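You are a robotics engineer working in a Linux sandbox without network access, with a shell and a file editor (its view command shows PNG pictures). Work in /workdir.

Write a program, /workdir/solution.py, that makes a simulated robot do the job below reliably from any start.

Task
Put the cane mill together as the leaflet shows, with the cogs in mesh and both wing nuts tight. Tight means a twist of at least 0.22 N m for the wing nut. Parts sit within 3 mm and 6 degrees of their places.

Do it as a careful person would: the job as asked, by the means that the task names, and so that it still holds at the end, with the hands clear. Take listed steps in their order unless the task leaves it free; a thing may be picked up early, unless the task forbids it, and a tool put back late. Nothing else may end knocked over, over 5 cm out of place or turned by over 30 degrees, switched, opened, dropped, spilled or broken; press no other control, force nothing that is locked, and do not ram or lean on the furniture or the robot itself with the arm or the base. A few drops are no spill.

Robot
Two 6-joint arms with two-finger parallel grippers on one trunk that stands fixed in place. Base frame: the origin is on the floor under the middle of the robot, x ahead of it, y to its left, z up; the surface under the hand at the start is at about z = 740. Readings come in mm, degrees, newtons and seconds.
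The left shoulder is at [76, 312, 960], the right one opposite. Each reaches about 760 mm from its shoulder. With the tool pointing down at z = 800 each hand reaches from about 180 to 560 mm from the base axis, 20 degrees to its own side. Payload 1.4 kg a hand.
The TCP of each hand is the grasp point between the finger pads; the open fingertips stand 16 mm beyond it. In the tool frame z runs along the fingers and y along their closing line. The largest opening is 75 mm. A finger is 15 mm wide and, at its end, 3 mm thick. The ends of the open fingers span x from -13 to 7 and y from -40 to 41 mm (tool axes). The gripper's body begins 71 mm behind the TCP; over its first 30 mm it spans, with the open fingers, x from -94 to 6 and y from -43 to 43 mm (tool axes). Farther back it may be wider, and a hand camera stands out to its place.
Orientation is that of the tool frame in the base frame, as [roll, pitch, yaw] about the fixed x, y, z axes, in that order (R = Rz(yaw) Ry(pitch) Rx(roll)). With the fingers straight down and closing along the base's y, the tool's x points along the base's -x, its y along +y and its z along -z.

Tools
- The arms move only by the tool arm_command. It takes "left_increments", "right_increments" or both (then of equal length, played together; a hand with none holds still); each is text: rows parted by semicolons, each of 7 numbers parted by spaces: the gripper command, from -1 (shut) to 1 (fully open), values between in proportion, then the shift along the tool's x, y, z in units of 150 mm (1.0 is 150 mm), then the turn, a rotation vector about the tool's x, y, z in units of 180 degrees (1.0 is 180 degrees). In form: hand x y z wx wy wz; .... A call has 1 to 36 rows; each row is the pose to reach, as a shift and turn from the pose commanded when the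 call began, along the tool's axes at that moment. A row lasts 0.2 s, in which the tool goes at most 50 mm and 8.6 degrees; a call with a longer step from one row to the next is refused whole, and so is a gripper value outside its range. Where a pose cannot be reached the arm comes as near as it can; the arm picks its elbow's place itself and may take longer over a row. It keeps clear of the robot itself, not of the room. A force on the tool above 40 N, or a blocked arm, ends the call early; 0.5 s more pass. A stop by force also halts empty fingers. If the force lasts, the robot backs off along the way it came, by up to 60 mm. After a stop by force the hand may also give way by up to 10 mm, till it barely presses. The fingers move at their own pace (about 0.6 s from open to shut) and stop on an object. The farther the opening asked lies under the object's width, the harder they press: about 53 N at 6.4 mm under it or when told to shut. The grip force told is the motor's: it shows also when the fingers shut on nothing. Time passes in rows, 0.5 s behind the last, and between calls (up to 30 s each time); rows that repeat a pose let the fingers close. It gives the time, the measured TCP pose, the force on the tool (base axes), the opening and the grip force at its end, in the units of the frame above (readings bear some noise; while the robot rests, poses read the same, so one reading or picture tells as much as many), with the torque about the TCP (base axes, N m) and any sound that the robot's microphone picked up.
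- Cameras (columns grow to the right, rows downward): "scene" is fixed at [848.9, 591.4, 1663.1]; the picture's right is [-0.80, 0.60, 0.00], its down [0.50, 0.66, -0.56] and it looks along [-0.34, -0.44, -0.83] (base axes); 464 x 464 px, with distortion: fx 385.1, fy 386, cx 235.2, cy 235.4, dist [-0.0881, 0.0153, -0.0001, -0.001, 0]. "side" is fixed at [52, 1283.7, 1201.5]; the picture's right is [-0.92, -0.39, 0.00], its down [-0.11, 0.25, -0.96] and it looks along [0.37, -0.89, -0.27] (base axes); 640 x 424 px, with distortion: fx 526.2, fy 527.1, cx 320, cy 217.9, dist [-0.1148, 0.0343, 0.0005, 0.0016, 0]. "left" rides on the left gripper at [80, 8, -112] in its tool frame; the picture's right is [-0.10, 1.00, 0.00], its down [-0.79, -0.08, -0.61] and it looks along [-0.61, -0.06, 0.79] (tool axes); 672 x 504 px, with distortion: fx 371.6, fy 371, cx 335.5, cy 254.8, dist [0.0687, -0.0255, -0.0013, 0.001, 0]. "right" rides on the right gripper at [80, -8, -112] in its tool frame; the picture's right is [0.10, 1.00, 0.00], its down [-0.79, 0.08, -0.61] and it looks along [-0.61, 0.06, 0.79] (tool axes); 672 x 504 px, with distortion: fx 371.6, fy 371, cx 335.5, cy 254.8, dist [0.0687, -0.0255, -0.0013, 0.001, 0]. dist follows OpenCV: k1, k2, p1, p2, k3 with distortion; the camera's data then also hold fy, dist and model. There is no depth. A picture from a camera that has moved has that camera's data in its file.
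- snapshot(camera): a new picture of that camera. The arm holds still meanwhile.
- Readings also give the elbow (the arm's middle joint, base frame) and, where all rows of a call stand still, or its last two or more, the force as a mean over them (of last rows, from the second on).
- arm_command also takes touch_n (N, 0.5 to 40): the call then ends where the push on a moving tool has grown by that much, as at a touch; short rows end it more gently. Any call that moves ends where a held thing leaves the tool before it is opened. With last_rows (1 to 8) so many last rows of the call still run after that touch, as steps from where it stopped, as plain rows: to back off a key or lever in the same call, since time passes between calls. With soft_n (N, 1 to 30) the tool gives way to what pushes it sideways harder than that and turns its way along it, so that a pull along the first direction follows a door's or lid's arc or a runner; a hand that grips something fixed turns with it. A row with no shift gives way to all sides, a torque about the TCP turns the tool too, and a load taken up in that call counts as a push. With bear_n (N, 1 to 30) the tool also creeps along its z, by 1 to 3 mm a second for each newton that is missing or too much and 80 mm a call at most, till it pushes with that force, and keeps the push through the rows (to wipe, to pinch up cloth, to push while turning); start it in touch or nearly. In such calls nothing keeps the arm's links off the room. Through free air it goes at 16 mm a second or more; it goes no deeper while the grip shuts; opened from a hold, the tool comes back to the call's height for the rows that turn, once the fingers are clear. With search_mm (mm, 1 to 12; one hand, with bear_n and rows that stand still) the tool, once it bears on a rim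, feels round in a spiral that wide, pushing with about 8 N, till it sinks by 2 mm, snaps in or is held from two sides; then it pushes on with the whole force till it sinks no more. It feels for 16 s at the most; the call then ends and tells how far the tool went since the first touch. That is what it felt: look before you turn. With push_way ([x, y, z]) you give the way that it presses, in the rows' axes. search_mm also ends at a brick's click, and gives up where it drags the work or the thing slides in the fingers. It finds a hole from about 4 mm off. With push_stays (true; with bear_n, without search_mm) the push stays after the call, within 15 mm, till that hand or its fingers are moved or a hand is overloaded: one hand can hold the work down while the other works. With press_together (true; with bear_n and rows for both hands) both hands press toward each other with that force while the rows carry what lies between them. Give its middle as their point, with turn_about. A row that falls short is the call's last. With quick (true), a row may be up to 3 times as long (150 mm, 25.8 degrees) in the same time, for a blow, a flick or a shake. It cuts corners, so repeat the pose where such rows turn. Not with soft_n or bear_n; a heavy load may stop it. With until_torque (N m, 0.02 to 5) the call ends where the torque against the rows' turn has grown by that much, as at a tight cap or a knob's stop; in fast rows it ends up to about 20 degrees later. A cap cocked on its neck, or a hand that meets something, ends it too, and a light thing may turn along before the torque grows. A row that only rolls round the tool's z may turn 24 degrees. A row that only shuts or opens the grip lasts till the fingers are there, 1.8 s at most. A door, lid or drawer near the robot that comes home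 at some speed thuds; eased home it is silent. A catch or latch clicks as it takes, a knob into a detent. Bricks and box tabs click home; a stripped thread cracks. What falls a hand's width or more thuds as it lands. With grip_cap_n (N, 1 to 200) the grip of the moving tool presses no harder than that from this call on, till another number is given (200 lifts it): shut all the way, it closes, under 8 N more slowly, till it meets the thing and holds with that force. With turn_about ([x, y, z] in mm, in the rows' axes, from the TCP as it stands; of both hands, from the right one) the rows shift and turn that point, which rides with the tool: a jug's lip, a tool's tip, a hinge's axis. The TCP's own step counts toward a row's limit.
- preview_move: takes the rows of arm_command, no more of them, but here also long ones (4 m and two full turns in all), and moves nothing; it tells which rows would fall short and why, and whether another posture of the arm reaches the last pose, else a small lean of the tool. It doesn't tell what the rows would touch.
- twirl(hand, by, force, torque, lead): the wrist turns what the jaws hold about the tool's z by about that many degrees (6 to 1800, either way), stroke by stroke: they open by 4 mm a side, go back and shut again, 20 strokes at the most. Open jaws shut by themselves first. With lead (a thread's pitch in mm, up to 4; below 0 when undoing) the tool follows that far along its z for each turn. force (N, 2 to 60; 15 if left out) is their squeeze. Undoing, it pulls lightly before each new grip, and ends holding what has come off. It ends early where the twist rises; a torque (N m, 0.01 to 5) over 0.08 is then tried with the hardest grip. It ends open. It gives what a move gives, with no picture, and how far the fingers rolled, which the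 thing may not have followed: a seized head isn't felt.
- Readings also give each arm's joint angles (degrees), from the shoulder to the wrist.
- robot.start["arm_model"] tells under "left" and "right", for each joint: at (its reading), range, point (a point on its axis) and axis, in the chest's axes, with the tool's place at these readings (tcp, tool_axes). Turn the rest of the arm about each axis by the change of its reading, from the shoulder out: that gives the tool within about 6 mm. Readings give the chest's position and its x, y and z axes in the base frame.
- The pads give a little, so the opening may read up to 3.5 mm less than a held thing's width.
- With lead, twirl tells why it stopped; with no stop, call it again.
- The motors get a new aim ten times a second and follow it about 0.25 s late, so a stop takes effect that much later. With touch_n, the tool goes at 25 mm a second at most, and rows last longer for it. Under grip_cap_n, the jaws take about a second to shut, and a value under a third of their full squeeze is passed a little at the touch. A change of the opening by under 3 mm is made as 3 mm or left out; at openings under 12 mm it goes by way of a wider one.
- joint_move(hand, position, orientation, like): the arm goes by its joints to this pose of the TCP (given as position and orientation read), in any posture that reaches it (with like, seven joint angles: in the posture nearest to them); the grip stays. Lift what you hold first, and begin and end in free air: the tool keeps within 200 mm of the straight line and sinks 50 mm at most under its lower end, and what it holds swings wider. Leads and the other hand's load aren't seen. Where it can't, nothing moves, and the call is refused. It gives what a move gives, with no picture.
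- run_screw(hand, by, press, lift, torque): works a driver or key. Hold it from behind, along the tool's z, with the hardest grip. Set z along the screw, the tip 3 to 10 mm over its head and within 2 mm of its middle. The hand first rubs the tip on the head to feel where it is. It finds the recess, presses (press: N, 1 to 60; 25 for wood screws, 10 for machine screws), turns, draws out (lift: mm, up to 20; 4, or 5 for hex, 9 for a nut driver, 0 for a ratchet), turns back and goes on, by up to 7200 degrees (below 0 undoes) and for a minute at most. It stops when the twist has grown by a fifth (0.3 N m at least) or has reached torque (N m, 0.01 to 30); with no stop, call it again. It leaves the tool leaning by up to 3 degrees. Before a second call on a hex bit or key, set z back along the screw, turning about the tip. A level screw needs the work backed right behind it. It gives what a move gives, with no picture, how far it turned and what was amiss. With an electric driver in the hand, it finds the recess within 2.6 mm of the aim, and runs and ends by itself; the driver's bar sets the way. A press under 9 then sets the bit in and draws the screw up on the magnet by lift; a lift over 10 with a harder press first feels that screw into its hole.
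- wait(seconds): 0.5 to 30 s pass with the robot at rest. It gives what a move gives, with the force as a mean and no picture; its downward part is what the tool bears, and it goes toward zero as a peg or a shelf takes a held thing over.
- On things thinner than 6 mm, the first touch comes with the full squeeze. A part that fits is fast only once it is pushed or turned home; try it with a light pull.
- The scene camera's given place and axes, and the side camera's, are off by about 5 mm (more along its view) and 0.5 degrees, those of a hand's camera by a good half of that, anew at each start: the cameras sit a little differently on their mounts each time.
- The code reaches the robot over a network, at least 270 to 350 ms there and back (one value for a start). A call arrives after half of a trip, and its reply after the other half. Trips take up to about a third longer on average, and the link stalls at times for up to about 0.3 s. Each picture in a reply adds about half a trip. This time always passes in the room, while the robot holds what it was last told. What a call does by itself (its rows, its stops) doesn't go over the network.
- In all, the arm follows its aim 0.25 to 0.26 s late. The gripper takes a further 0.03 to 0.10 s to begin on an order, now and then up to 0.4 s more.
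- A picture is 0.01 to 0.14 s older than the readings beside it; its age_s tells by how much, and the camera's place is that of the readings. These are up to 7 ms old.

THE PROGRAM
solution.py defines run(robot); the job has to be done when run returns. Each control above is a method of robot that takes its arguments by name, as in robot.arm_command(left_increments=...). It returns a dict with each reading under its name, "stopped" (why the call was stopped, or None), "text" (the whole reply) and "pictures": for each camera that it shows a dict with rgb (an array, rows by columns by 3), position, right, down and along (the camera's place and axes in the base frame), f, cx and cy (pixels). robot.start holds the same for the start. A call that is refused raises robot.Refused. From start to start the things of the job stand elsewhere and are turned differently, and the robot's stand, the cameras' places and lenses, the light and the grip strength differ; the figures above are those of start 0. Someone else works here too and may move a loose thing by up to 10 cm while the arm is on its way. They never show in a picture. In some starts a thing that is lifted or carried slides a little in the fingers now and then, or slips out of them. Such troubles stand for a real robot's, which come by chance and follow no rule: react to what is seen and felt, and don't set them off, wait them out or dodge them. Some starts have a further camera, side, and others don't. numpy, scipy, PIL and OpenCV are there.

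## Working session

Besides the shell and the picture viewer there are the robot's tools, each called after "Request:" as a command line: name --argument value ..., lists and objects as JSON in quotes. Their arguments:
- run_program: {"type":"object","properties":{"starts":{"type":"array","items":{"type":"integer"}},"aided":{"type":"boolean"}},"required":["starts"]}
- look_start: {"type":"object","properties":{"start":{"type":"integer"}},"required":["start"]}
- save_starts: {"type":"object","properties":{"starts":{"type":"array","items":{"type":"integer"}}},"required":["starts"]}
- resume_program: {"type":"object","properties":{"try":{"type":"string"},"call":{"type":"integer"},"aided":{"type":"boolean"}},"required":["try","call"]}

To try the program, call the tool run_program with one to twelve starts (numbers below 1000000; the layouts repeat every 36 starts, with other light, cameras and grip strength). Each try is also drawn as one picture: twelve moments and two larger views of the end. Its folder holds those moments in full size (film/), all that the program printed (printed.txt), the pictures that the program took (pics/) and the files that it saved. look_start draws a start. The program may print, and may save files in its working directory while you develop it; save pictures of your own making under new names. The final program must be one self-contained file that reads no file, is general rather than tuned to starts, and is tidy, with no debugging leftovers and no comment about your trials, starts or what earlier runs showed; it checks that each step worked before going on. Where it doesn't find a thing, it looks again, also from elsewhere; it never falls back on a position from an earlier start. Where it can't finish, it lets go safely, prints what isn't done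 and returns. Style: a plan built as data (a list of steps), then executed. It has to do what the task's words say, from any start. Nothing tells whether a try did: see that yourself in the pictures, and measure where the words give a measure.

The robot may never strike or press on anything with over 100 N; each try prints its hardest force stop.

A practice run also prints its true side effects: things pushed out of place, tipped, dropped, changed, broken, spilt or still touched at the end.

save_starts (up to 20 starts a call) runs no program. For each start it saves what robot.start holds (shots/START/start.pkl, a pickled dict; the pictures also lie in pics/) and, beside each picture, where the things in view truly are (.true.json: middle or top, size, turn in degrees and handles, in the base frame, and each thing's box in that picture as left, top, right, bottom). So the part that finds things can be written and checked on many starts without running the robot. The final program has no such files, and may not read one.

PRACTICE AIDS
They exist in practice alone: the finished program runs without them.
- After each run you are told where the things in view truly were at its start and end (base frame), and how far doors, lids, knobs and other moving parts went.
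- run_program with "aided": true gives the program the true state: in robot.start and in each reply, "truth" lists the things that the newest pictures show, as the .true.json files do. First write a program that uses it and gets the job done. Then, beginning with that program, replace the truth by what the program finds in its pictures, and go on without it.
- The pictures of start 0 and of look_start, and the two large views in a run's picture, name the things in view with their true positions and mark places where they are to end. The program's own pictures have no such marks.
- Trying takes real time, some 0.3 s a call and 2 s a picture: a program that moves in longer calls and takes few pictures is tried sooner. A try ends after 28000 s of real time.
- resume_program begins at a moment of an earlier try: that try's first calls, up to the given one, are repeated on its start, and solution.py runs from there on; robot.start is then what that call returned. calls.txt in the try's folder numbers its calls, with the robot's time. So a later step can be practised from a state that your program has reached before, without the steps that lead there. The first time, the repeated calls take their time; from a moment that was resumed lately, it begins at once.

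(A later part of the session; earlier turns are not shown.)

```bash
cd /workdir; cat src/d_vision.py src/e_fit.py src/g_find.py
```

```text
# ---------------------------------------------------------------------------------- pictures

def sample(image, uv):
    """The image's values at the places uv (any shape that ends in 2)."""
    flat = np.asarray(uv, np.float32).reshape(-1, 2)
    width = 1024
    grid = np.resize(flat, (len(flat) // width + 1, width, 2))
    values = cv2.remap(image, grid, None, cv2.INTER_LINEAR, borderMode=cv2.BORDER_REPLICATE)
    return values.reshape(-1, *image.shape[2:])[:len(flat)].reshape(uv.shape[:-1] + image.shape[2:])


class View:
    """A picture, its lens and the pose of its camera (x right, y down, z along)."""

    def __init__(self, picture):
        self.rgb = np.asarray(picture["rgb"])
        self.focal = vec(picture["f"], picture.get("fy", picture["f"]))
        self.centre = vec(picture["cx"], picture["cy"])
        self.dist = np.array(picture.get("dist", np.zeros(5)), float)
        u, _, v = np.linalg.svd(np.array([picture["right"], picture["down"], picture["along"]], float).T)
        self.pose = Pose(picture["position"], u @ v)
        self.size = vec(*self.rgb.shape[1::-1])
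        self.screens, self.table_tint = [], None

    @property
    @functools.lru_cache(3)
    def light(self):
        return cv2.GaussianBlur(self.rgb.astype(np.float32) ** 2 / 255, (0, 0), 0.6)

    def project(self, points):
        """Pixels and depths of points."""
        local = (points - self.pose.p) @ self.pose.R
        depth = local[..., 2]
        x, y = np.moveaxis(np.clip(local[..., :2] / np.maximum(depth, 1)[..., None], -1.3, 1.3), -1, 0)
        k1, k2, p1, p2, k3 = self.dist
        r2 = x * x + y * y
        gain = 1 + r2 * (k1 + r2 * (k2 + r2 * k3))
        uv = np.stack([x * gain + 2 * p1 * x * y + p2 * (r2 + 2 * x * x),
                       y * gain + p1 * (r2 + 2 * y * y) + 2 * p2 * x * y], -1)
        return uv * self.focal + self.centre, depth

    def rays(self, uv):
        """Unit directions through pixels."""
        lens = np.array([[self.focal[0], 0, self.centre[0]], [0, self.focal[1], self.centre[1]], [0, 0, 1]])
        flat = cv2.undistortPoints(np.asarray(uv, float).reshape(-1, 1, 2), lens, self.dist)[:, 0]
        rays = np.c_[flat, np.ones(len(flat))] @ self.pose.R.T
        return rays / np.linalg.norm(rays, axis=1, keepdims=True)

    def on_level(self, uv, z):
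        rays = self.rays(uv)
        return self.pose.p + rays * ((z - self.pose.p[2]) / np.minimum(rays[:, 2], -1e-3))[:, None]

    def frames(self, points, margin=4):
        uv, depth = self.project(points)
        return (depth > 20) & (uv > margin).all(-1) & (uv < self.size - 1 - margin).all(-1)

    def shows(self, points, things=()):
        """Which points are in the picture and hidden neither by the things nor by a hand."""
        seen = self.frames(points)
        covers = [(thing.model, thing.pose, -0.25) for thing in things]
        for model, pose, grown in covers + [(m, self.pose @ p, g) for m, p, g in self.screens]:
            if seen.any():
                back = pose.inv()
                seen[seen] = ~model.hides(back(self.pose.p), back(points[seen]), grown)
        return seen

    def across(self, points, tangents):
        """Pixels of edge points, the edges' normals in the picture and the foreshortening."""
        uv, depth = self.project(points)
        along = self.project(points + 0.1 * tangents)[0] - uv
        length = np.maximum(np.linalg.norm(along, axis=-1, keepdims=True), 1e-9)
        return uv, along[..., ::-1] / length * (1, -1), length[..., 0] * depth * 10 / self.focal[0]

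    def edge_profiles(self, uv, normals, reach):
        """The strength of an edge at each half pixel within reach of the places uv."""
        offsets = np.arange(-reach - 1, reach + 1.01, 0.5)
        sideways = normals[:, ::-1] * (1, -1)
        grid = (uv[:, None, None] + offsets[:, None, None] * normals[:, None, None]
                + vec(-2, -1, 0, 1, 2)[:, None] * sideways[:, None, None])
        lines = sample(self.light, grid).mean(2)
        slope = (lines[:, 4:] - lines[:, :-4]) * 0.25 + (lines[:, 3:-1] - lines[:, 1:-3]) * 0.5
        colour = slope - slope.mean(2, keepdims=True)
        tone = np.sqrt(255 * lines.mean((1, 2)) + 64)[:, None]
        gain = 765 / (tone * np.sqrt(tone + 6))
        return offsets[2:-2], gain * np.sqrt((slope ** 2).mean(2) + 4 * (colour ** 2).mean(2))

    @functools.lru_cache(6)
    def edge_layers(self):
        """For six directions of the normal, how surely (up to 255) each pixel lies on an edge."""
        tone = np.sqrt(255 * cv2.blur(self.light.mean(2), (5, 5)) + 64)
        slopes = np.array([cv2.Sobel(self.light, -1, *order, ksize=3, scale=1 / 8) for order in ((1, 0), (0, 1))])
        slopes = 2 * slopes - slopes.mean(3, keepdims=True)
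        slopes *= (765 / (tone * np.sqrt(tone + 6)))[..., None]
        xx, xy, yy = ((slopes[i] * slopes[j]).mean(2) for i, j in ((0, 0), (0, 1), (1, 1)))
        layers = []
        for c, s in [rot_z(30 * k)[:2, 0].tolist() for k in range(6)]:
            across = c * c * xx + 2 * c * s * xy + s * s * yy
            layers.append(np.uint8(255 * (across / (xx + yy + 1e-3)) ** 2 * saturate(np.sqrt(np.abs(across)))))
        return layers

    @functools.lru_cache(4)
    def edge_maps(self, blur):
        """The same for an edge within blur pixels."""
        square = np.ones((2 * (blur // 2) + 1,) * 2, np.uint8)
        return np.array([cv2.GaussianBlur(cv2.dilate(layer, square), (0, 0), 0.5 * blur) for layer in self.edge_layers()])

    @functools.lru_cache(3)
    def tints(self):
        """Each pixel's redness, blueness and brightness, as logarithms against the bare table."""
        red, green, blue = cv2.split(0.5 * cv2.log(self.light + 0.25))
        tints = np.dstack([red - green, blue - green, green])
        if self.table_tint is None:
            spots = np.array(list(itertools.product(range(280, 840, 12), range(-560, 560, 12), [TABLE])), float)
            table = sample(tints, self.project(spots[self.shows(spots)])[0])
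            table = table[(np.abs(table[:, :2] - (0.08, -0.12)) < (0.16, 0.25)).all(1)]
            self.table_tint = np.median(table, axis=0) if len(table) > 20 else np.float32([0.08, -0.12, 2])
        return tints - self.table_tint

    @functools.lru_cache(6)
    def likeness(self, kind):
        """From 0 to 1, how much each pixel has the colour of this kind of thing."""
        inside = [np.minimum(tint - low, high - tint) / soft
                  for tint, (low, high), soft in zip(cv2.split(self.tints()), COLOURS[kind], (0.08, 0.08, 0.25))]
        return np.clip(0.5 + np.min(inside, 0), 0, 1) * (self.bores() if kind == "wing nut" else 1)

    def bores(self):
        """From 0 to 1, how surely each pixel is near a dark spot with bright pixels all round it."""
        tone, line = self.tints()[..., 2], np.ones((1, 23), np.uint8)
        slant = np.eye(17, dtype=np.uint8)
        closed = [cv2.morphologyEx(tone, cv2.MORPH_CLOSE, np.ascontiguousarray(element))
                  for element in (line, line.T, slant, slant[::-1])]
        depth = cv2.GaussianBlur(np.min(closed, 0) - tone, (0, 0), 1.0)
        return cv2.dilate(np.clip((depth - 0.35) / 0.4, 0, 1), cv2.getStructuringElement(cv2.MORPH_ELLIPSE, (15, 15)))


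class Thing:
    """A part or fixture: its kind, its model and where it is believed to be."""

    def __init__(self, kind, pose, model=None):
        self.kind, self.pose, self.model = kind, pose, model or MODELS[kind]
        self.seat = None        # once it is built in, the pose that it should have


def visible_edges(view, thing, scene):
    """The thing's edge points that the view shows, with tangents and weights, in its own frame."""
    points, tangents, weights = thing.model.edges(thing.pose.inv()(view.pose.p))
    keep = weights > 0
    others = [other for other in scene if other is not thing]
    keep[keep] = view.shows(thing.pose(points[keep]), [thing] + others)
    return points[keep], tangents[keep], weights[keep]


def visible_faces(view, thing, scene):
    """Points of the thing's body that the view shows, in its own frame."""
    points = thing.model.paint
    return points[view.shows(thing.pose(points), [other for other in scene if other is not thing])]


def saturate(strength):
    return strength ** 2 / (strength ** 2 + 4.0 ** 2)


def match_edges(view, points, tangents, reach):
    """For model edge points, the likeliest picture edge: normals, offsets and confidences."""
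    uv, normals, length = view.across(points, tangents)
    offsets, strength = view.edge_profiles(uv, normals, np.ceil(reach * 2 + 1))
    before, here, after = strength[:, :-2], strength[:, 1:-1], strength[:, 2:]
    peak = (here >= before) & (here > after)
    places = offsets[1:-1] + 0.25 * np.clip((before - after) / np.minimum(before - 2 * here + after, -1e-6), -1, 1)
    merit = peak * saturate(here) * here ** 0.25 * np.exp(-0.5 * (places / reach) ** 2)
    best = np.arange(len(uv)), merit.argmax(1)
    return uv, normals, places[best], peak[best] * saturate(here[best]) * np.minimum(1, 1.5 * length)


def edge_slopes(view, points, normals):
    """How many pixels each edge point moves across its edge per mm along the base's axes."""
    uv = view.project(points)[0]
    return np.stack([np.einsum("ij,ij->i", view.project(points + 0.05 * axis)[0] - uv, normals)
                     for axis in np.eye(3)], 1) / 0.05


def step_slopes(slopes, points, pivot):
    """The same for a step (shift, turn) of a pose at the pivot."""
    return np.c_[slopes, np.cross(points - pivot, slopes) * np.pi / 180]


# ----------------------------------------------------------------------------------- fitting

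def loose(*sigmas, axes=np.eye(3)):
    """The spread of a pose: how far it may shift along, and turn about, each of the axes."""
    return (np.kron(np.eye(2), axes) * sigmas)[:, np.flatnonzero(sigmas)]


def fit(views, things, scene, spreads, reaches, rider=None):
    """Moves the views and things that have a spread until the things' edges meet the pictures'.

    The rider is a thing in the hand of the first view: it moves along with that.
    Returns how much the pictures told about each of them, as an information matrix of its step.
    """
    starts = {owner: owner.pose for owner in spreads}
    columns = {owner: slice(6 * k, 6 * k + 6) for k, owner in enumerate(spreads)}
    basis = block_diag(*spreads.values())
    if rider:
        shifts, turns = np.split(basis[columns[views[0]]], 2)
        swings = np.cross(np.radians(turns), rider.pose.p - views[0].pose.p, axis=0)
        basis[columns[rider]] += np.vstack([shifts + swings, turns])
    amounts, edges = np.zeros(basis.shape[1]), {}
    for count, reach in enumerate(reaches):
        told, pull = np.zeros((len(basis), len(basis))), np.zeros(len(basis))
        for view, thing in itertools.product(views, things):
            if count % 3 == 0:
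                edges[view, thing] = visible_edges(view, thing, scene)
            points, tangents, weights = edges[view, thing]
            if len(points) < 4:
                continue
            points = thing.pose(points)
            _, normals, offsets, trust = match_edges(view, points, tangents @ thing.pose.R.T, reach)
            slopes, rates = edge_slopes(view, points, normals), np.zeros((len(points), len(basis)))
            for owner, sense in ((thing, 1), (view, -1)):
                if owner in spreads:
                    rates[:, columns[owner]] = sense * step_slopes(slopes, points, owner.pose.p)
            weights = weights * trust / (1 + (offsets / (0.6 * reach)) ** 2) ** 2 / 0.8 ** 2
            told += rates.T @ (rates * weights[:, None])
            pull += rates.T @ (weights * offsets)
        amounts += np.linalg.solve(basis.T @ told @ basis + np.eye(len(amounts)), basis.T @ pull - amounts)
        for owner in spreads:
            owner.pose = starts[owner].nudged((basis @ amounts)[columns[owner]])
    return {owner: told[part, part] for owner, part in columns.items()}


def edge_support(views, thing, scene):
    """The share of the thing's visible edges that the pictures confirm, and how many there are."""
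    met = total = 0.0
    for view in views:
        points, tangents, weights = visible_edges(view, thing, scene)
        if len(points):
            _, _, offsets, trust = match_edges(view, thing.pose(points), tangents @ thing.pose.R.T, 1.0)
            met += weights @ (trust * np.exp(-0.5 * (offsets / 0.8) ** 2))
            total += weights.sum()
    return met / (total + 3), total


def stepped_pixels(view, thing, points, steps):
    """Where points of the thing come to lie in the picture after each of the small steps."""
    points = thing.pose(points)
    pixels = view.project(points)[0]
    return [np.clip(pixels[:, k] + 0.5 + steps @ step_slopes(
        edge_slopes(view, points, np.eye(2)[[k] * len(points)]), points, thing.pose.p).T,
        0, view.size[k] - 1).astype(int) for k in (1, 0)]


def step_scores(views, thing, scene, steps, blur):
    """For each step of the thing, how well the pictures show its edges and its colour."""
    edges, colours, edge_count, colour_count = np.zeros(len(steps)), np.zeros(len(steps)), 3.0, 3.0
    for view in views:
        points, tangents, weights = visible_edges(view, thing, scene)
        if len(points) < 4:
            continue
        some = slice(None, None, len(points) // 120 + 1)
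        points, tangents, weights = points[some], tangents[some], weights[some] * some.step
        normals = view.across(thing.pose(points), tangents @ thing.pose.R.T)[1]
        layers = np.round(np.arctan2(normals[:, 1], normals[:, 0]) * 6 / np.pi).astype(int) % 6
        edges += view.edge_maps(blur)[(layers, *stepped_pixels(view, thing, points, steps))] @ weights
        edge_count += weights.sum()
        points = visible_faces(view, thing, scene)
        if len(points):
            colours += view.likeness(thing.kind)[tuple(stepped_pixels(view, thing, points, steps))].sum(1)
            colour_count += len(points)
    return edges / 255 / edge_count + 0.5 * colours / colour_count


def search(views, thing, scene, scope, blurs):
    """Tries many poses within the scope, more narrowly each round; returns the best score."""
    dice = np.random.default_rng(0)
    count = 60 * scope.shape[1] ** 2
    for blur in blurs:
        steps = np.vstack([np.zeros(6), dice.uniform(-1, 1, (count, scope.shape[1])) @ scope.T])
        scores = step_scores(views, thing, scene, steps * (blur / blurs[0]) ** 1.3, blur)
        thing.pose = thing.pose.nudged(steps[scores.argmax()] * (blur / blurs[0]) ** 1.3)
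    return scores.max()


# ------------------------------------------------------------------------ finding the things

LONG = 55.0     # a body of a greater radius shows its direction by its colour alone


def colour_peaks(views, kind, stance, scene):
    """Poses in this stance, likeliest first, at which the views show the kind's colour and outline."""
    body = MODELS[kind].body
    middle = stance(body.middle)
    level, spacing = (middle[2], 3.0) if body.radius < 200 else (TABLE + 10, 6.0)
    grid = np.stack(np.meshgrid(np.arange(200, 960, spacing), np.arange(-700, 700, spacing), [level], indexing="ij"), -1)
    votes, counts = np.zeros((2, grid.size // 3), np.float32)
    for view in views:
        seen = view.shows(grid.reshape(-1, 3), scene)
        votes[seen] += sample(view.likeness(kind), view.project(grid.reshape(-1, 3)[seen])[0]) - 0.3
        counts += seen
    votes = (votes / (counts + 0.3)).reshape(grid.shape[:2])
    steps = np.arange(-int(body.radius / spacing) - 7, int(body.radius / spacing) + 8) * spacing
    patch = np.stack(np.meshgrid(steps + middle[0], steps + middle[1], [level], indexing="ij"), -1).reshape(-1, 3)
    yaws = np.arange(0, 180, 4 if body.radius > 200 else 8 if body.radius > LONG else 180)
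    turned, matches = [stance.turned_about(middle, rot_z(yaw)) for yaw in yaws], []
    for pose in turned:
        gaps = body.gaps(pose.inv()(patch)).reshape(len(steps), -1)
        inside, round_about = gaps < 1, (gaps > 7) & (gaps < 20)
        stencil = inside / inside.sum() - 0.4 * round_about / round_about.sum()
        matches.append(cv2.filter2D(votes, -1, stencil, borderType=cv2.BORDER_CONSTANT))
    best, which = np.max(matches, 0), np.argmax(matches, 0)
    peaks = np.argwhere((best > 0.08) & (best == cv2.dilate(best, np.ones((7, 7), np.uint8))))
    return [turned[which[i, j]].shifted((grid[i, j, 0] - middle) * (1, 1, 0))
            for i, j in sorted(peaks, key=lambda peak: -best[tuple(peak)])]


def colour_share(view, thing, scene):
    points = thing.pose(visible_faces(view, thing, scene))
    return sample(view.likeness(thing.kind), view.project(points)[0]).sum() / (len(points) + 1) if len(points) else 0.0


def pin_down(view, thing, scene, shift, swing):
    """Fits a resting thing that is within so many mm and degrees; returns how well the view confirms it."""
    pixels = shift * view.focal[0] / norm(thing.pose(thing.model.middle) - view.pose.p)
    blurs = [blur for blur in (10, 6, 4, 2) if blur < max(0.4 * pixels, 5)]
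    start, middle, count, tries = thing.pose, thing.pose(thing.model.body.middle), int(swing / 16) + 1, []
    for spin in swing * (2 * spread(count) - 1):
        thing.pose = start.turned_about(middle, rot_z(spin))
        tries.append((search([view], thing, scene, loose(shift, shift, 0, 0, 0, swing / count), blurs), thing.pose))
    thing.pose = max(tries, key=lambda found: found[0])[1]
    fit([view], [thing], scene, {thing: loose(3, 3, 1.5, 0.3, 0.3, 0.3 * swing / count)}, (3, 2, 2, 1.5, 1, 1))
    support, count = edge_support([view], thing, scene)
    return support * min(1.0, count / 25) + 0.4 * min(0.0, colour_share(view, thing, scene) - 0.6)


def detect(views, kind, stance, scene, count):
    """Up to so many things of this kind that rest in this stance and are not in the scene yet."""
    found, body = [], MODELS[kind].body
    period = PERIODS.get(kind, 0) if abs(stance.R[2, 2]) > 0.99 else 360
    spins = (0, 180) if body.radius > LONG and period == 360 else (0,)
    for pose in colour_peaks(views, kind, stance, scene)[:2 * count + 4]:
        others, middle = scene + found, pose(body.middle)
        if any(other.model.gaps(other.pose.inv()([middle]))[0] < 5 for other in others):
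            continue
        ranked = sorted(views, key=lambda view: -visibility(view, Thing(kind, pose), others))[:1 + len(spins)]
        tries = [[Thing(kind, pose.turned_about(middle, rot_z(spin))) for _ in ranked] for spin in spins]
        for things in tries:
            for view, thing in zip(ranked, things):
                thing.support = pin_down(view, thing, others, min(4 + body.radius / 3, 20),
                                         12 if body.radius > LONG else period / 2)
        things = max(tries, key=lambda things: sum(thing.support for thing in things))
        best = max(things, key=lambda thing: thing.support - 0.12 * things.index(thing))
        if best.support > 0.33:
            found.append(best)
        if sum(thing.support > 0.55 for thing in found) == count:
            break
    return sorted(found, key=lambda thing: -thing.support)[:count]


def visibility(view, thing, scene):
    """How well the view shows the thing: all of it matters more than nearness."""
    share = len(visible_faces(view, thing, scene)) / len(thing.model.paint)
    return share ** 3 * view.frames(thing.pose(thing.model.corners)).mean() ** 2 / norm(thing.pose.p - view.pose.p) ** 2
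```

```bash
cd /workdir; cat src/f_arm.py
```

```text
# ------------------------------------------------------------------------------------ an arm
# A posture is the six angles that move, counted so that both arms share one chain of links.

LINKS = np.array([[(0, 0, 0), (0, 0, 1)], [(20, 0, 0), (0, 1, 0)], [(0, 0, 264), (0, 1, 0)],
                  [(-60, 0, 245), (0, 1, 0)], [(0, 0, 73.9), (1, 0, 0)], [(0, 0, 0), (0, 0, 1)]])
FLANGE = vec(44, 0, 166.4)
LOWEST, HIGHEST = vec(-100, -80, 32, -83, -83, -113), vec(100, 112, 168, 83, 83, 113)
STIFFNESS = np.radians([80, 80, 80, 10, 10, 10])            # N m per degree
FRICTION = vec(0.3, 1.18, 0.8, 0.64, 0.64, 0.6)             # degrees that a joint trails its command
SHOULDER, WRIST_JOINTS = vec(0, 1, 0, 0, 0, 0), vec(0, 0, 0, 1, 1, 1)
# A dying shake of the wrist, which leaves its joints where they are told to be in spite of friction.
SHAKE = np.outer([1, -0.92, 0.85, -0.77, 0.69, -0.62, 0.54, -0.39, 0], [0, 0, 0, 2.5, 1.85, 1.85])
PLAY = vec(0.07, 0.05, 0.05, 0.08, 0.1, 0.1)                # degrees that no calibration explains
# An arm's errors: joint offsets, sag per N m, shift of the shoulder, shift and turn of the hand.
USUAL_ERRORS = vec(*[0] * 6, 0, 0.1, 0.1, 0.3, 0.3, 0, *[0] * 9)
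ERROR_SIZES = vec(*[2.0] * 6, 0.01, 0.06, 0.06, 0.2, 0.2, 0.1, 2, 2, 2, 1.2, 1.2, 1.5, 0.2, 0.2, 0.2)


def chain(posture):
    """The joints' places and axes and the tool's pose, counted from the shoulder."""
    place, R, places, axes = np.zeros(3), np.eye(3), [], []
    for angle, (link, axis) in zip(posture, LINKS):
        place = place + R @ link
        places.append(place)
        axes.append(R @ axis)
        R = R @ turn(axis * angle)
    return np.array(places), np.array(axes), Pose(place + R @ FLANGE, R)


def unchain(pose):
    """The posture that puts the tool at this pose; the elbow stays straight if it is too far."""
    wrist = pose.p - pose.R @ FLANGE
    swing = np.degrees(np.arctan2(wrist[1], wrist[0]))
    R = rot_z(-swing) @ pose.R
    lean, dip = np.degrees([np.arcsin(np.clip(-R[1, 2], -1, 1)), np.arctan2(R[0, 2], R[2, 2]) % (2 * np.pi)])
    roll = Pose(R=rot_x(-lean) @ rot_y(-dip) @ R).yaw
    out, _, up = vec(norm(wrist[:2]), 0, wrist[2]) - LINKS[1, 0] - rot_y(dip) @ LINKS[4, 0]
    upper, lower = norm(LINKS[2, 0]), norm(LINKS[3, 0])
    bend = np.arccos(np.clip((out ** 2 + up ** 2 - upper ** 2 - lower ** 2) / (2 * upper * lower), -1, 1))
    shoulder = np.degrees(np.arctan2(out, up) - np.arctan2(lower * np.sin(bend), upper + lower * np.cos(bend)))
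    elbow = np.degrees(bend - np.arctan2(*LINKS[3, 0, ::2]))
    return vec(swing, shoulder, elbow, dip - shoulder - elbow, lean, roll)


def lever_rates(places, axes, point):
    """The point's shift per radian of each joint, which is also its torque per newton."""
    return np.cross(axes, point - places).T


def own_weight(posture):
    """The torques that the arm's weight puts on its joints."""
    places, axes, tool = chain(posture)
    torques = np.zeros(6)
    for point, weight, joints in ((places[2], 10, 2), (places[3], 8, 3), (tool((-40, 0, -115)), 12, 6)):
        levers = point - places[:joints]
        torques[:joints] -= weight * (axes[:joints, 0] * levers[:, 1] - axes[:joints, 1] * levers[:, 0]) / 1000
    return torques


@functools.lru_cache(4000)
def aimed(heading, pitch):
    """The tool's axes with the fingers closing level and leaning by pitch toward the heading."""
    return rot_z(heading) @ rot_y(-pitch) @ np.diag([-1.0, 1, -1])


def eased(count):
    return 0.5 - 0.5 * np.cos(np.pi * np.arange(1, count + 1) / count)


class Trouble(Exception):
    """Something did not go as planned."""


class Push(NamedTuple):
    """A force (N, base axes) at a point in the tool's frame, and a twist (N m) about the vertical."""
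    force: np.ndarray = np.zeros(3)
    point: np.ndarray = np.zeros(3)
    twist: float = 0.0


class Arm:
    """One arm: where its hand truly is, and commands that make up for its soft, sticky joints."""

    def __init__(self, robot, name):
        self.robot, self.name, self.side = robot, name, 1 if name == "left" else -1
        self.shoulder = np.round(robot.start["chest position"]) + vec(60, 300 * self.side, 0)
        self.errors, self.fix = USUAL_ERRORS.copy(), Pose()
        self.bias, self.band, self.ways = vec(0, -0.2, -0.1, -0.1, 0, 0), FRICTION.copy(), np.zeros(6)
        self.opening, self.strain = 75.0, np.zeros(6)
        self.held, self.grasp, self.watching = None, None, False
        self.read(robot.start)
        self.sent = self.posture.copy()
        self.mount = chain(self.posture)[2].shifted(self.shoulder).inv() @ View(robot.start["pictures"][name]).pose

    def read(self, reply):
        R = Rotation.from_euler("xyz", reply[self.name + "_orientation"], degrees=True).as_matrix()
        self.posture = unchain(Pose(reply[self.name + "_position"] - self.shoulder, R))
        self.width, self.reply = reply[self.name + "_width"], reply

    def tool_at(self, posture, errors=None):
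        """The hand's true pose when the joints read this posture."""
        offsets, sag, shift, hand = np.split(self.errors if errors is None else errors, [6, 12, 15])
        tool = chain(posture + offsets + sag * own_weight(posture + offsets))[2]
        return tool.shifted(self.shoulder + shift) @ Pose().nudged(hand) @ self.fix

    def posture_for(self, pose):
        offsets, sag, shift, hand = np.split(self.errors, [6, 12, 15])
        angles = unchain((pose @ (Pose().nudged(hand) @ self.fix).inv()).shifted(-self.shoulder - shift))
        return angles - offsets - sag * own_weight(angles - sag * own_weight(angles))

    @property
    def tool(self):
        return self.tool_at(self.posture)

    def room(self, pose):
        """How many degrees the joint nearest to its limit has left at this pose."""
        posture = self.posture_for(pose)
        return min((posture - LOWEST).min(), (HIGHEST - posture).min())

    def give(self, posture, push):
        """How many degrees the joints give under the held thing's weight and a push."""
        places, axes, tool = chain(posture)
        torques = push.force @ lever_rates(places, axes, tool(push.point)) / 1000 + push.twist * axes[:, 2]
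        if self.held:
            middle = tool(self.grasp(self.held.model.middle))
            torques += WEIGHTS.get(self.held.kind, 0.0) * lever_rates(places, axes, middle)[2] / 1000
        return torques / STIFFNESS

    def send(self, commands, opening=None, **options):
        """Plays postures as rows, adding rows where a step is too long. Returns why it stopped."""
        self.opening = self.opening if opening is None else opening
        rows, last = [], self.sent
        for command in commands:
            step = chain(command)[2].minus(chain(last)[2]) / (3 if options.get("quick") else 1)
            rows += list(np.linspace(last, command, 2 + int(max(norm(step[:3]) / 46, norm(step[3:]) / 8)))[1:])
            last = command
        for first in range(0, len(rows), 36):
            origin, lines = chain(self.sent)[2].inv(), []
            for row in rows[first:first + 36]:
                step = origin @ chain(row)[2]
                numbers = self.opening / 37.5 - 1, *step.p / 150, *turn_of(step.R) / 180
                lines.append(" ".join(f"{number:.6f}" for number in numbers))
            reply = self.robot.arm_command(**{self.name + "_increments": ";".join(lines)}, **options)
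            self.read(reply)
            self.sent = rows[first:first + 36][-1]
            if reply["stopped"] or "bear_n" in options or "out of reach" in reply["text"]:
                self.get_in_step("is now the measured one" in reply["text"])
                if self.held and "left the tool" in reply["text"]:
                    raise Trouble(f"the {self.held.kind} has slipped out of the fingers")
                return reply["stopped"] or "it fell short"
        return None

    def get_in_step(self, known):
        """Starts afresh from the measured pose, after a call that has changed the command."""
        self.sent, self.ways, self.strain = self.posture.copy(), np.zeros(6), np.zeros(6)
        if not known:
            self.strain = self.give(self.posture, Push())
            self.sent = np.clip(self.posture + self.bias + self.strain, LOWEST + 1.5, HIGHEST - 1.5)
            pose = chain(self.sent)[2].shifted(self.shoulder)
            with contextlib.suppress(self.robot.Refused):
                self.read(self.robot.joint_move(
                    hand=self.name, position=list(pose.p), like=self.reply[self.name + "_joint angles"],
                    orientation=list(Rotation.from_matrix(pose.R).as_euler("xyz", degrees=True))))

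    def leads(self, posture, ways):
        """How far the commands have to be ahead of joints that move these ways; load adds friction."""
        return self.bias + ways * self.band * (1 + 0.075 * (own_weight(posture)[1] - 8.5) * SHOULDER)

    def follow(self, postures, push=Push(), learn=True, rest=1, **options):
        """Goes through the postures, leading each joint by its friction and by the push."""
        commands, last, moved = [], self.posture, np.zeros(6)
        lead = np.clip(self.sent - last - self.strain, self.leads(last, -1), self.leads(last, 1))
        fading = self.strain - self.give(last, push)
        for count, posture in enumerate(postures):
            self.strain = self.give(posture, push) + fading * max(0.0, 1 - (count + 1) / min(len(postures), 5))
            going = np.abs(posture - last) > 0.03
            ways = np.where(going, np.sign(posture - last), self.ways)
            lead = np.where(going, self.leads(posture, ways), lead)
            moved = np.where(ways == self.ways, moved, 0) + np.abs(posture - last) * going
            last, self.ways = np.where(going, posture, last), ways
            commands.append(last + lead + self.strain)
        stopped = self.send(commands + commands[-1:] * rest, **options)
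        if learn and not stopped:
            self.learn(moved > 1.0)
        return stopped

    def learn(self, moved):
        """Takes note of how far the joints that have just moved trail their commands."""
        surprise = self.sent - self.strain - self.posture - self.leads(self.posture, self.ways)
        surprise = np.clip(surprise, -0.5, 0.5) * moved
        self.bias = np.clip(self.bias + 0.25 * surprise, -0.7 * FRICTION, 0.5 * FRICTION)
        self.band = np.clip(self.band + 0.2 * surprise * self.ways, 0.65 * FRICTION, 1.4 * FRICTION)

    def travel(self, corners, pace=1.0, **options):
        """Goes by the joints from corner to corner, slowing down at each."""
        postures, last = [], self.posture
        for corner in corners:
            poses = [chain(posture)[2] for posture in np.linspace(last, corner, 5)]
            steps = [b.minus(a) for a, b in zip(poses, poses[1:])]
            length = 4 * max(max(norm(step[:3]) / 42, norm(step[3:]) / 7.5) for step in steps)
            postures += [last + share * (corner - last) for share in eased(2 + int(1.5 * length / pace))]
            last = corner
        return self.follow(postures, **options)

    def line(self, start, goal, speed):
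        """The postures of a straight move at about this many mm a second."""
        step = goal.minus(start)
        count = 1 + int(max(norm(step[:3]), 3 * norm(step[3:])) / (0.2 * speed) + 0.7)
        return [self.posture_for(start.nudged(share * step)) for share in eased(count)]

    def slide(self, goal, speed=60.0, **options):
        return self.follow(self.line(self.tool, goal, speed), **options)

    def arc(self, start, pivot, angle, pace):
        """The postures in which the hand goes round an upright axis at about so many degrees a second."""
        count = 2 + int(abs(angle) / (0.2 * pace))
        shares = (eased(count) + np.arange(1, count + 1) / count) / 2
        return [self.posture_for(start.turned_about(pivot, rot_z(share * angle))) for share in shares]

    def shortfall(self, point, goal, spin=None):
        """The turns of the shoulder and the wrist that take a point in the tool's frame to the goal.

        With spin, they also turn the tool by so many degrees about the vertical.
        """
        places, axes, tool = chain(self.posture + self.errors[:6])
        rates = np.vstack([np.radians(lever_rates(places, axes, tool(point))), axes[:, 2]])
        joints, turns = [1, 3, 4] + [5] * (spin is not None), np.zeros(6)
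        miss = np.r_[goal - self.tool(point), spin or 0.0]
        turns[joints] = np.linalg.solve(rates[:len(joints), joints], miss[:len(joints)])
        return turns, miss - rates[:, 1] * miss[2] / rates[2, 1]

    def aim(self, point, goal, within, yaw=None, yaw_within=1.0):
        """Turns the wrist alone until the shoulder alone would lower the point onto the goal."""
        extra = np.zeros(6)
        for count in range(4):
            turns, miss = self.shortfall(point, goal, None if yaw is None else wrap(yaw - self.tool.yaw))
            if count == 3 or norm(miss[:2]) < within and abs(miss[3]) < yaw_within:
                return norm(miss[:2])
            moving = WRIST_JOINTS * (np.abs(turns) > vec(0, 0, 0, 0.12 * within, 0.17 * within, 0.4 * yaw_within))
            wanted = self.posture + moving * turns
            self.send(wanted + self.bias + self.strain + moving * (extra + np.sign(turns) * SHAKE))
            extra += 0.5 * moving * np.clip(wanted - self.posture, -0.5, 0.5)
            self.ways = np.zeros(6)

    def sink(self, point, goal, speed=12.0, free=False):
        """Lowers the point to the goal's height by the shoulder alone; free says that it will touch nothing."""
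        angle = self.shortfall(point, goal)[0][1]
        again, self.ways = (self.ways == np.sign(angle) * SHOULDER).all(), np.sign(angle) * SHOULDER
        first = self.sent if again else self.posture + self.leads(self.posture, self.ways) + self.strain
        rows = 2 + int(abs(goal[2] - self.tool(point)[2]) / (0.2 * speed))
        self.send([first + share * angle * SHOULDER for share in np.linspace(0, 1, rows)])
        self.learn(SHOULDER * free)

    def press(self, push):
        """Builds up this push where the hand stands."""
        more = self.give(self.posture, push) - self.strain
        self.strain = self.strain + more
        return self.send([self.sent + share * more for share in (0.25, 0.5, 0.75, 1, 1)])

    def slacken(self, opening=None):
        """Takes all force out of the command, so that no joint moves when the fingers let go."""
        self.ways, self.strain = np.zeros(6), self.give(self.posture, Push())
        return self.send([self.posture + self.bias + self.strain] * 3, opening=opening)

    def grip(self, opening, **options):
        return self.send([self.sent] * 3, opening=opening, **options)

    def snapshot(self):
        view = View(self.robot.snapshot(camera=self.name)["pictures"][self.name])
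        view.pose = self.tool @ self.mount
        view.screens = [(hand_model(round(self.width)), self.mount.inv(), 1.5)]
        return view

    def find_mount(self, view):
        """Fits the camera's place on the hand to the outline of the fingers in its picture."""
        hand, pose, screens = Thing("hand", Pose(), finger_outline(self.width)), view.pose, view.screens
        view.pose, view.screens = self.mount, []
        fit([view], [hand], [], {view: loose(3, 3, 4, 0.1, 0.1, 0.1)}, (10, 8, 6, 4, 3, 2, 1.5, 1, 1))
        self.mount, view.pose, view.screens = view.pose, pose, screens

    def balls(self, posture, opening, load=None):
        """Balls that cover the hand, what it holds (points in the tool's frame) and the forearm."""
        places, _, tool = chain(posture + self.errors[:6] + self.errors[6:12] * own_weight(posture))
        hand = hand_balls(2 * round(opening / 2), self.side)
        if load is not None:
            hand = np.vstack([hand, np.c_[load, np.zeros(len(load))]])
        links = np.r_[np.linspace(places[2], places[3], 10), np.linspace(places[3], places[4], 4)]
        centres = np.vstack([self.tool_at(posture)(hand[:, :3]), links + self.shoulder])
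        return centres, np.r_[hand[:, 3], np.full(len(links), 48)]

    def load(self):
        """Points that cover the held thing, in the tool's frame."""
        return self.grasp(self.held.model.skin(7)) if self.held else None

    def limbs(self, posture=None):
        """The hand, wrist and forearm as things that stand in the other arm's way and view."""
        posture = self.posture if posture is None else posture
        tool, (places, axes, _) = self.tool_at(posture), chain(posture + self.errors[:6])
        along = (places[3] - places[2]) / norm(places[3] - places[2])
        forearm = Pose(places[2] + self.shoulder, np.array([np.cross(axes[2], along), axes[2], along]).T)
        return [Thing("arm", tool, hand_model(round(self.width))), Thing("arm", tool, WRIST),
                Thing("arm", forearm, FOREARM)]

    def facing(self, point, distance, pitch, swing):
        """The pose in which the camera has the point in the part of its picture that the fingers leave free."""
        R = aimed(np.degrees(np.arctan2(*(point - self.shoulder)[1::-1])) + swing, pitch)
        return Pose(point - R @ self.mount((0, -0.36 * distance, distance)), R)
```

```bash
cd /workdir; cat src/h_cell.py src/i_survey.py
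```

```text
# ------------------------------------------------------------------------------ the workplace

LANDMARKS = ("post", "guide", "beam")


class Cell:
    """Both arms and all that stands on the table: safe ways to move, and looking at things."""

    def __init__(self, robot):
        self.robot, self.things, self.bed, self.built = robot, [], None, {}
        self.arms = {name: Arm(robot, name) for name in ("left", "right")}

    def other(self, arm):
        return self.arms["right" if arm.side > 0 else "left"]

    def loose(self, kind):
        """The things of this kind that are not built in yet."""
        return [thing for thing in self.things if thing.kind == kind and not thing.seat]

    def besides(self, *things):
        return [thing for thing in self.things if thing not in things]

    def clearances(self, arm, postures, obstacles=None, opening=None, load=None, tips=True):
        """For each posture, how near the arm and its load come to the obstacles (40 mm at the most).

        Without tips, the ends of the fingers count as 6 mm higher: they may come close to what is under them.
        """
        balls = [arm.balls(posture, arm.width if opening is None else opening, load) for posture in postures]
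        centres, radii = np.array([ball[0] for ball in balls]), balls[0][1]
        if not tips:
            for ball, posture in zip(centres, postures):
                ends = np.linalg.norm(ball - arm.tool_at(posture).p, axis=1) < 55
                ball[ends, 2] = np.maximum(ball[ends, 2], ball[ends, 2].min() + 6)
        gaps = np.minimum(centres[..., 2] - radii - TABLE, 40)
        reach = (radii + 40)[:, None]
        low, high = centres - reach, centres + reach
        lowest, highest = low.min((0, 1)), high.max((0, 1))
        for thing in self.besides(arm.held) + self.other(arm).limbs() if obstacles is None else obstacles:
            corners = thing.pose(thing.model.corners)
            least, most = corners.min(0), corners.max(0)
            if (lowest < most).all() and (highest > least).all():
                near = (low < most).all(2) & (high > least).all(2)
                apart = thing.model.gaps(thing.pose.inv()(centres[near])) - np.broadcast_to(radii, near.shape)[near]
                gaps[near] = np.minimum(gaps[near], apart)
        return gaps.min(1)

    def way_out(self, arm, pose, opening=None):
        """The nearest pose with room all round, from which a straight slide leads to this one."""
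        load, things = arm.load(), self.besides(arm.held)
        shifts = [vec(0, 0, rise) for rise in (0, 15, 30, 50, 75)]
        shifts += [rot_z(turned) @ vec(aside, 0, rise) for turned in range(0, 360, 45)
                   for aside, rise in ((18, 12), (36, 12), (56, 15))]
        found = []
        for shift in sorted(shifts, key=lambda shift: norm(shift * (1.3, 1.3, 1))):
            if arm.room(pose.shifted(shift)) > -2:
                postures = [arm.posture_for(pose.shifted(share * shift)) for share in np.linspace(0, 1, 5)]
                gaps = self.clearances(arm, postures, things, opening, load)
                if gaps.min() > min(gaps[0], 6) - 1:
                    found.append((gaps[-1] - 0.05 * norm(shift), shift))
                    if gaps[-1] > 16:
                        break
        return pose.shifted(max(found, key=lambda way: way[0])[1]) if found else pose

    def route(self, arm, goal):
        """The corners of a short way to the goal posture that keeps well clear of everything, or None."""
        load, ends = arm.load(), np.array([arm.posture, goal])
        end_places = np.array([arm.tool_at(end).p for end in ends])
        end_gaps = self.clearances(arm, ends, load=load)

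        @functools.lru_cache(None)
        def clear(i, j):
            count = 3 + int(np.abs((corners[j] - corners[i]) * (9, 9, 7, 4, 3, 2)).sum() / 16)
            postures = np.linspace(corners[i], corners[j], count)
            for some in (postures[count // 2::count], postures[::3], postures[1::3], postures[2::3]):
                away = np.linalg.norm([arm.tool_at(posture).p - end_places for posture in some], axis=2)
                wanted = np.minimum((end_gaps - 3 + 0.12 * away).min(1), 24)
                if (self.clearances(arm, some, load=load) < wanted).any():
                    return False
            return True

        def effort(way):
            return sum(np.abs((corners[j] - corners[i]) * (1.4, 1.6, 1.2, 1, 1, 1)).max() + 6
                       for i, j in zip(way, way[1:]))

        raised = [[arm.posture_for(arm.tool_at(end).shifted(shift))
                   for shift in ((0, 0, 30), (0, 0, 70), (0, 0, 130), (-70, 0, 20), (-70, 0, 90))]
                  + [end + (0, -back, bend, back - bend, 0, 0) for back, bend in ((8, 0), (18, 4), (30, 16), (45, 25))]
                  for end in ends]
        between = [(ends[0] + share * (goal - ends[0])) + (0, -back, bend, 0.6 * (back - bend), 0, 0)
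                   for share in (0.3, 0.5, 0.7) for back, bend in ((8, 0), (18, 4), (30, 12), (45, 20))]
        corners = np.clip([*ends, *raised[0], *raised[1], *between], np.minimum(LOWEST, ends.min(0)),
                          np.maximum(HIGHEST, ends.max(0)))
        ways = [(0, *vias, 1) for count in range(3) for vias in itertools.permutations(range(2, len(corners)), count)]
        for way in sorted(ways, key=effort):
            if all(clear(*leg) for leg in sorted(zip(way, way[1:]))):
                return corners[list(way[1:])]
        return None

    def withdraw(self, arm):
        """Slides the hand out to where it has room."""
        for _ in range(3):
            out = self.way_out(arm, arm.tool)
            if norm(out.p - arm.tool.p) < 1:
                break
            arm.slide(out, 50, learn=False)

    def make_way(self, arm, poses):
        """Sends the other arm off if it is where this one has to go."""
        postures, other = [arm.posture_for(pose) for pose in poses], self.other(arm)
        free = self.clearances(arm, postures, [], load=arm.load())
        if (self.clearances(arm, postures, other.limbs(), load=arm.load()) < np.minimum(free, 30)).any():
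            self.park(other)

    def go(self, arm, pose, **options):
        self.withdraw(arm)
        self.make_way(arm, [pose])
        arm.fix, arm.watching = Pose(), False
        corners = self.route(arm, arm.posture_for(pose))
        if corners is None and self.other(arm).watching:
            self.park(self.other(arm))
            corners = self.route(arm, arm.posture_for(pose))
        if corners is None:
            raise Trouble(f"there is no clear way for the {arm.name} arm")
        stopped = arm.travel(corners, pace=0.8 if arm.held else 1.0, **options)
        if stopped:
            raise Trouble(f"the {arm.name} arm was stopped: {stopped}")

    def park(self, arm):
        """Takes the arm out of the other one's way."""
        if arm.side * arm.tool.p[1] < 330:
            self.go(arm, Pose((370, 400 * arm.side, TABLE + 230), aimed(0, 5)))
        arm.watching = False

    def picture(self, arm):
        """A new view from this hand, in which the other arm is known to hide things."""
        view = arm.snapshot()
        view.screens += [(limb.model, view.pose.inv() @ limb.pose, 3) for limb in self.other(arm).limbs()]
        return view

    def face(self, arm, point, distance, pitch, swing=0.0):
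        """Takes the camera to where it sees the point, as nearly from this side as is safe."""
        changes = itertools.product((0, 20, -20, 45, -45), (0, 10, -10, 20, 35), (0, 0.15, 0.3, 0.6, -0.2))
        for more_swing, more_pitch, farther in sorted(changes, key=lambda c: norm(np.multiply(c, (1, 1.5, 120)))):
            pose = arm.facing(point, distance * (1 + farther), pitch + more_pitch, swing + more_swing)
            if arm.room(pose) > 2 and self.clearances(arm, [arm.posture_for(pose)])[0] > 25:
                self.go(arm, pose, rest=2)
                return self.picture(arm)
        raise Trouble(f"the {arm.name} camera cannot get a view")

    def watch(self, arm, poses, sights):
        """Places the other hand's camera where it shows the sights (things) while this arm goes to the poses."""
        eye = self.other(arm)
        limbs = [limb for pose in poses for limb in arm.limbs(arm.posture_for(pose))]
        scene, view = self.besides(arm.held) + limbs[:3], View(self.robot.start["pictures"][eye.name])
        view.screens = [(hand_model(75), eye.mount.inv(), 1.5)]
        middle = np.mean([thing.pose(thing.model.middle) for thing in sights], 0)

        def worth(pose):
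            view.pose = pose @ eye.mount
            seen = [visible_edges(view, thing, scene)[2].sum() + 2 for thing in [self.bed, *sights]]
            return np.exp(np.log(seen).mean()) / norm(view.pose.p - middle) ** 1.5

        def clear(pose):
            return self.clearances(eye, [eye.posture_for(pose)], self.things + limbs, 75)[0] > 35

        places = [eye.facing(middle, distance, pitch, swing) for distance in (230, 270, 320, 380)
                  for pitch in range(5, 60, 10) for swing in (-60, -40, -20, 0, 20, 40, 60)]
        ranked = sorted((pose for pose in places if eye.room(pose) > 3), key=worth, reverse=True)
        best = next(filter(clear, ranked), None)
        if best is None:
            self.park(eye)
        elif not (eye.watching and clear(eye.tool) and worth(eye.tool) > 0.7 * worth(best)):
            self.go(eye, best, opening=75, rest=2)
            eye.watching = True

    def look(self, arm, unsure=None):
        """Takes pictures at the mill and corrects by them the poses of the hands and of the held thing.

        Also corrects those of the unsure things, each within its spread.
        """
        arms, held, unsure = [arm] + [self.other(arm)] * self.other(arm).watching, arm.held, dict(unsure or {})
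        views = [self.picture(one) for one in arms]
        marks = [self.bed] + [thing for thing in self.things if thing.seat and thing.kind in LANDMARKS]
        cameras = {view: loose(3, 3, 3, 0.5, 0.5, 0.5) for view in views}
        if held:
            held.pose = arm.tool @ arm.grasp
            cameras[held] = loose(0, 0, 0, 0, 0, 0)
        fit(views, marks, self.things, cameras, (8, 6, 4, 3, 2, 1.5), held)
        if held:
            find_slide(views, held, self.things, arm.tool.R)
            unsure[held] = loose(1.2, 0.5, 1.2, 0.3, 1.5, 1, axes=arm.tool.R)
        marks += [thing for thing in unsure if thing not in marks]
        fit(views, marks, self.things, cameras | unsure, (4, 3, 3, 2, 2, 1.5, 1, 1, 1), held)
        for one, view in zip(arms, views):
            one.fix = one.fix @ one.tool.inv() @ view.pose @ one.mount.inv()
        if held:
            arm.grasp = arm.tool.inv() @ held.pose
        return views


def find_slide(views, thing, scene, tool_axes):
    """Moves a held thing to where the views show it, if it has slid or swung in the fingers."""
    start, found = thing.pose, []
    for drop, reach in ((0, 2), (4, 8), (18, 10)):
        thing.pose = start.shifted(-drop * UP)
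        scope = np.c_[np.r_[reach * UP, 0, 0, 0], np.r_[np.cross(tool_axes[:, 1], UP) * (1 + reach / 4), 0, 0, 0],
                      np.r_[0, 0, 0, tool_axes[:, 1] * (1 + reach / 2)]]
        score = search(views, thing, scene, scope, (6, 4, 2) if drop else (4, 2))
        found.append((score - 0.06 * (drop > 0), thing.pose if drop else start))
    thing.pose = max(found, key=lambda pair: pair[0])[1]


# -------------------------------------------------------------------------- the first survey

def rough_bed(views):
    """The bed's pose, from the green that the views show at the height of its top."""
    spacing = 3.0
    xs, ys = np.arange(200, 900, spacing), np.arange(-450, 450, spacing)
    grid = np.stack([*np.meshgrid(xs, ys, indexing="ij"), np.full((len(xs), len(ys)), TABLE + BED_HEIGHT)], -1)
    votes = np.zeros(grid.shape[:2], np.float32)
    for view in views:
        seen = view.shows(grid.reshape(-1, 3)).reshape(votes.shape)
        votes += seen * (sample(view.likeness("bed"), view.project(grid)[0]) - 0.4)
    patch = np.stack(np.meshgrid(*[np.arange(-60, 61) * spacing] * 2, [-1.0], indexing="ij"), -1).reshape(-1, 3)
    found = []
    for yaw in np.arange(-140, -39, 2.0):
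        gaps = MODELS["bed"].gaps(patch @ rot_z(yaw)).reshape(121, 121)
        stencil = (1.0 * (gaps < 0) - 0.5 * ((gaps > 6) & (gaps < 24))).astype(np.float32)
        match = cv2.filter2D(votes, -1, stencil / (gaps < 0).sum(), borderType=cv2.BORDER_CONSTANT)
        found.append((match.max(), *grid[np.unravel_index(match.argmax(), match.shape)], yaw))
    score, *place = max(found)
    return upright(*place), score


def sight_bed(view):
    """The bed's pose in the camera's frame and how exactly the view tells it, or None."""
    rough = rough_bed([view])[0]
    for along in (0, -25, -50, -75, 25, 50):
        bed = Thing("bed", rough @ upright(along, 0, 0))
        scope = np.c_[loose(14, 14, 0, 5, 5, 4), np.r_[0.06 * (bed.pose.p - view.pose.p), 0, 0, 0]]
        search([view], bed, [], scope, (10, 10, 6, 6, 4, 4))
        fit([view], [bed], [], {bed: loose(6, 6, 6, 3, 3, 2)}, (5, 4, 4, 3, 3, 2))
        told = fit([view], [bed], [], {bed: loose(6, 6, 6, 3, 3, 2)}, (3, 2, 1.5, 1, 1, 1))[bed]
        support, count = edge_support([view], bed, [])
        if support > 0.7 and count > 100:
            return view.pose.inv() @ bed.pose, told
    return None


def calibrate(arms, sightings, bed):
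    """Finds both arms' errors and the bed's pose from sightings (arm, posture, seen pose, told)."""
    size = len(USUAL_ERRORS)

    def unpack(amounts):
        errors = {arm: USUAL_ERRORS + ERROR_SIZES * amounts[k * size:][:size] for k, arm in enumerate(arms)}
        return errors, bed.nudged(loose(30, 30, 0, 0, 0, 5) @ amounts[-3:])

    weights = []
    for arm, posture, _, told in sightings:
        places, axes, _ = chain(posture)
        play = np.vstack([np.radians(lever_rates(places + arm.shoulder, axes, bed.p)), axes.T]) * PLAY
        doubt = 4 * np.linalg.inv(told + 1e-3 * np.eye(6)) + play @ play.T + np.diag([0.1] * 3 + [0.002] * 3)
        weights.append(np.linalg.inv(np.linalg.cholesky(doubt)))

    def misses(amounts):
        errors, pose = unpack(amounts)
        found = [weight @ (arm.tool_at(posture, errors[arm]) @ arm.mount @ seen).minus(pose)
                 for (arm, posture, seen, _), weight in zip(sightings, weights)]
        return np.concatenate([miss / (1 + (miss / 3) ** 2) ** 0.25 for miss in found] + [amounts])

    best = least_squares(misses, np.zeros(len(arms) * size + 3), ftol=1e-4)
    errors, pose = unpack(best.x)
    for arm in arms:
        arm.errors = errors[arm]
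    return pose


def get_bearings(cell):
    """Finds the bed and, by looking at it from several sides, the errors of both arms."""
    unknown = Model(box((280, 900), (-650, 650), (0, 155)), box((680, 950), (-350, 450), (0, 290)))
    cell.things = [Thing("unknown", Pose((0, 0, TABLE)), unknown)]
    for arm in cell.arms.values():
        arm.find_mount(View(cell.robot.start["pictures"][arm.name]))
        if arm.tool.p[2] < TABLE + 200:
            arm.travel([arm.posture + (0, -12, 0, 12, 0, 0)])
        cell.park(arm)
    pose, score = rough_bed([View(picture) for picture in cell.robot.start["pictures"].values()])
    if score < 0.3:
        pose = upright(500, 0, TABLE + BED_HEIGHT, -90)
    sightings, views = [], []
    for arm in cell.arms.values():
        count = 0
        for distance, pitch, swing, aside in ((360, 5, 15, 0), (260, 25, -20, 0), (270, 12, 50, 0), (380, 10, 0, 90),
                                              (380, 10, 0, -90), (300, 20, 20, 0), (300, 0, -10, 0)):
            view = cell.face(arm, pose((aside, -30, 0)), distance, pitch, swing * arm.side)
            views.append((arm, view, arm.posture))
            sighting = sight_bed(view)
            if sighting:
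                sightings.append((arm, arm.posture, *sighting))
                pose = calibrate(list(cell.arms.values()), sightings, pose)
                count += 1
            if count == 3:
                break
        else:
            raise Trouble("the bed is not to be seen")
        for ahead, aside, pitch in ((700, 330, 22), (600, 370, 12), (500, 300, 4), (400, 380, -5), (340, 300, -10)):
            views.append((arm, cell.face(arm, vec(ahead, aside * arm.side, TABLE), 360, pitch), arm.posture))
        cell.park(arm)
    for arm, view, posture in views:
        view.pose = arm.tool_at(posture) @ arm.mount
    cell.bed = Thing("bed", pose)
    cell.things = [cell.bed]
    return [view for _, view, _ in views]


# What lies on the table, in the order in which it is looked for: kind, number, height of its foot.
STOCK = (("side roller", 3, 6), ("post", 2, 0), ("beam", 1, 0), ("guide", 1, 0), ("crank", 1, 0), ("grip", 1, 0),
         ("strainer", 1, 0), ("bush", 6, 0), ("wing nut", 2, 0))


def sort_rollers(cell, views):
    """Tells the drive roller by the longer end of its shaft, and finds the rack under the rollers."""
    rollers, end = cell.loose("side roller"), Model(Round(5.5, 118, 145, weights=(0, 1, 0)))

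    def length(roller):
        supports = []
        for view in sorted(views, key=lambda view: -visibility(view, Thing("end", roller.pose, end), cell.things))[:3]:
            thing = Thing("side roller", roller.pose)
            pin_down(view, thing, [other for other in cell.things if other is not roller], 6, 15)
            thing = Thing("end", thing.pose, end)
            fit([view], [thing], [], {thing: loose(1, 1, 0, 0, 0, 0)}, (2, 1.5, 1))
            supports.append(edge_support([view], thing, [])[0])
        return np.mean(supports)

    drive = max(rollers, key=length)
    drive.kind, drive.model = "drive roller", MODELS["drive roller"]
    places = np.array([roller.pose.p[:2] for roller in rollers])
    along = np.linalg.svd(places - places.mean(0))[2][0]
    cell.things.append(Thing("rack", upright(*places.mean(0), TABLE, np.degrees(np.arctan2(*along[::-1])))))


def survey(cell):
    """Finds the bed and all the parts, looking from more places while any is missing."""
    views = get_bearings(cell)
    cell.things += [Thing("leaflet", pose) for pose in colour_peaks(views, "leaflet", upright(0, 0, TABLE), cell.things)[:1]]
    for kind, count, foot in STOCK:
        cell.things += detect(views, kind, upright(0, 0, TABLE + foot), cell.things, count - len(cell.loose(kind)))
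    sort_rollers(cell, views)
```

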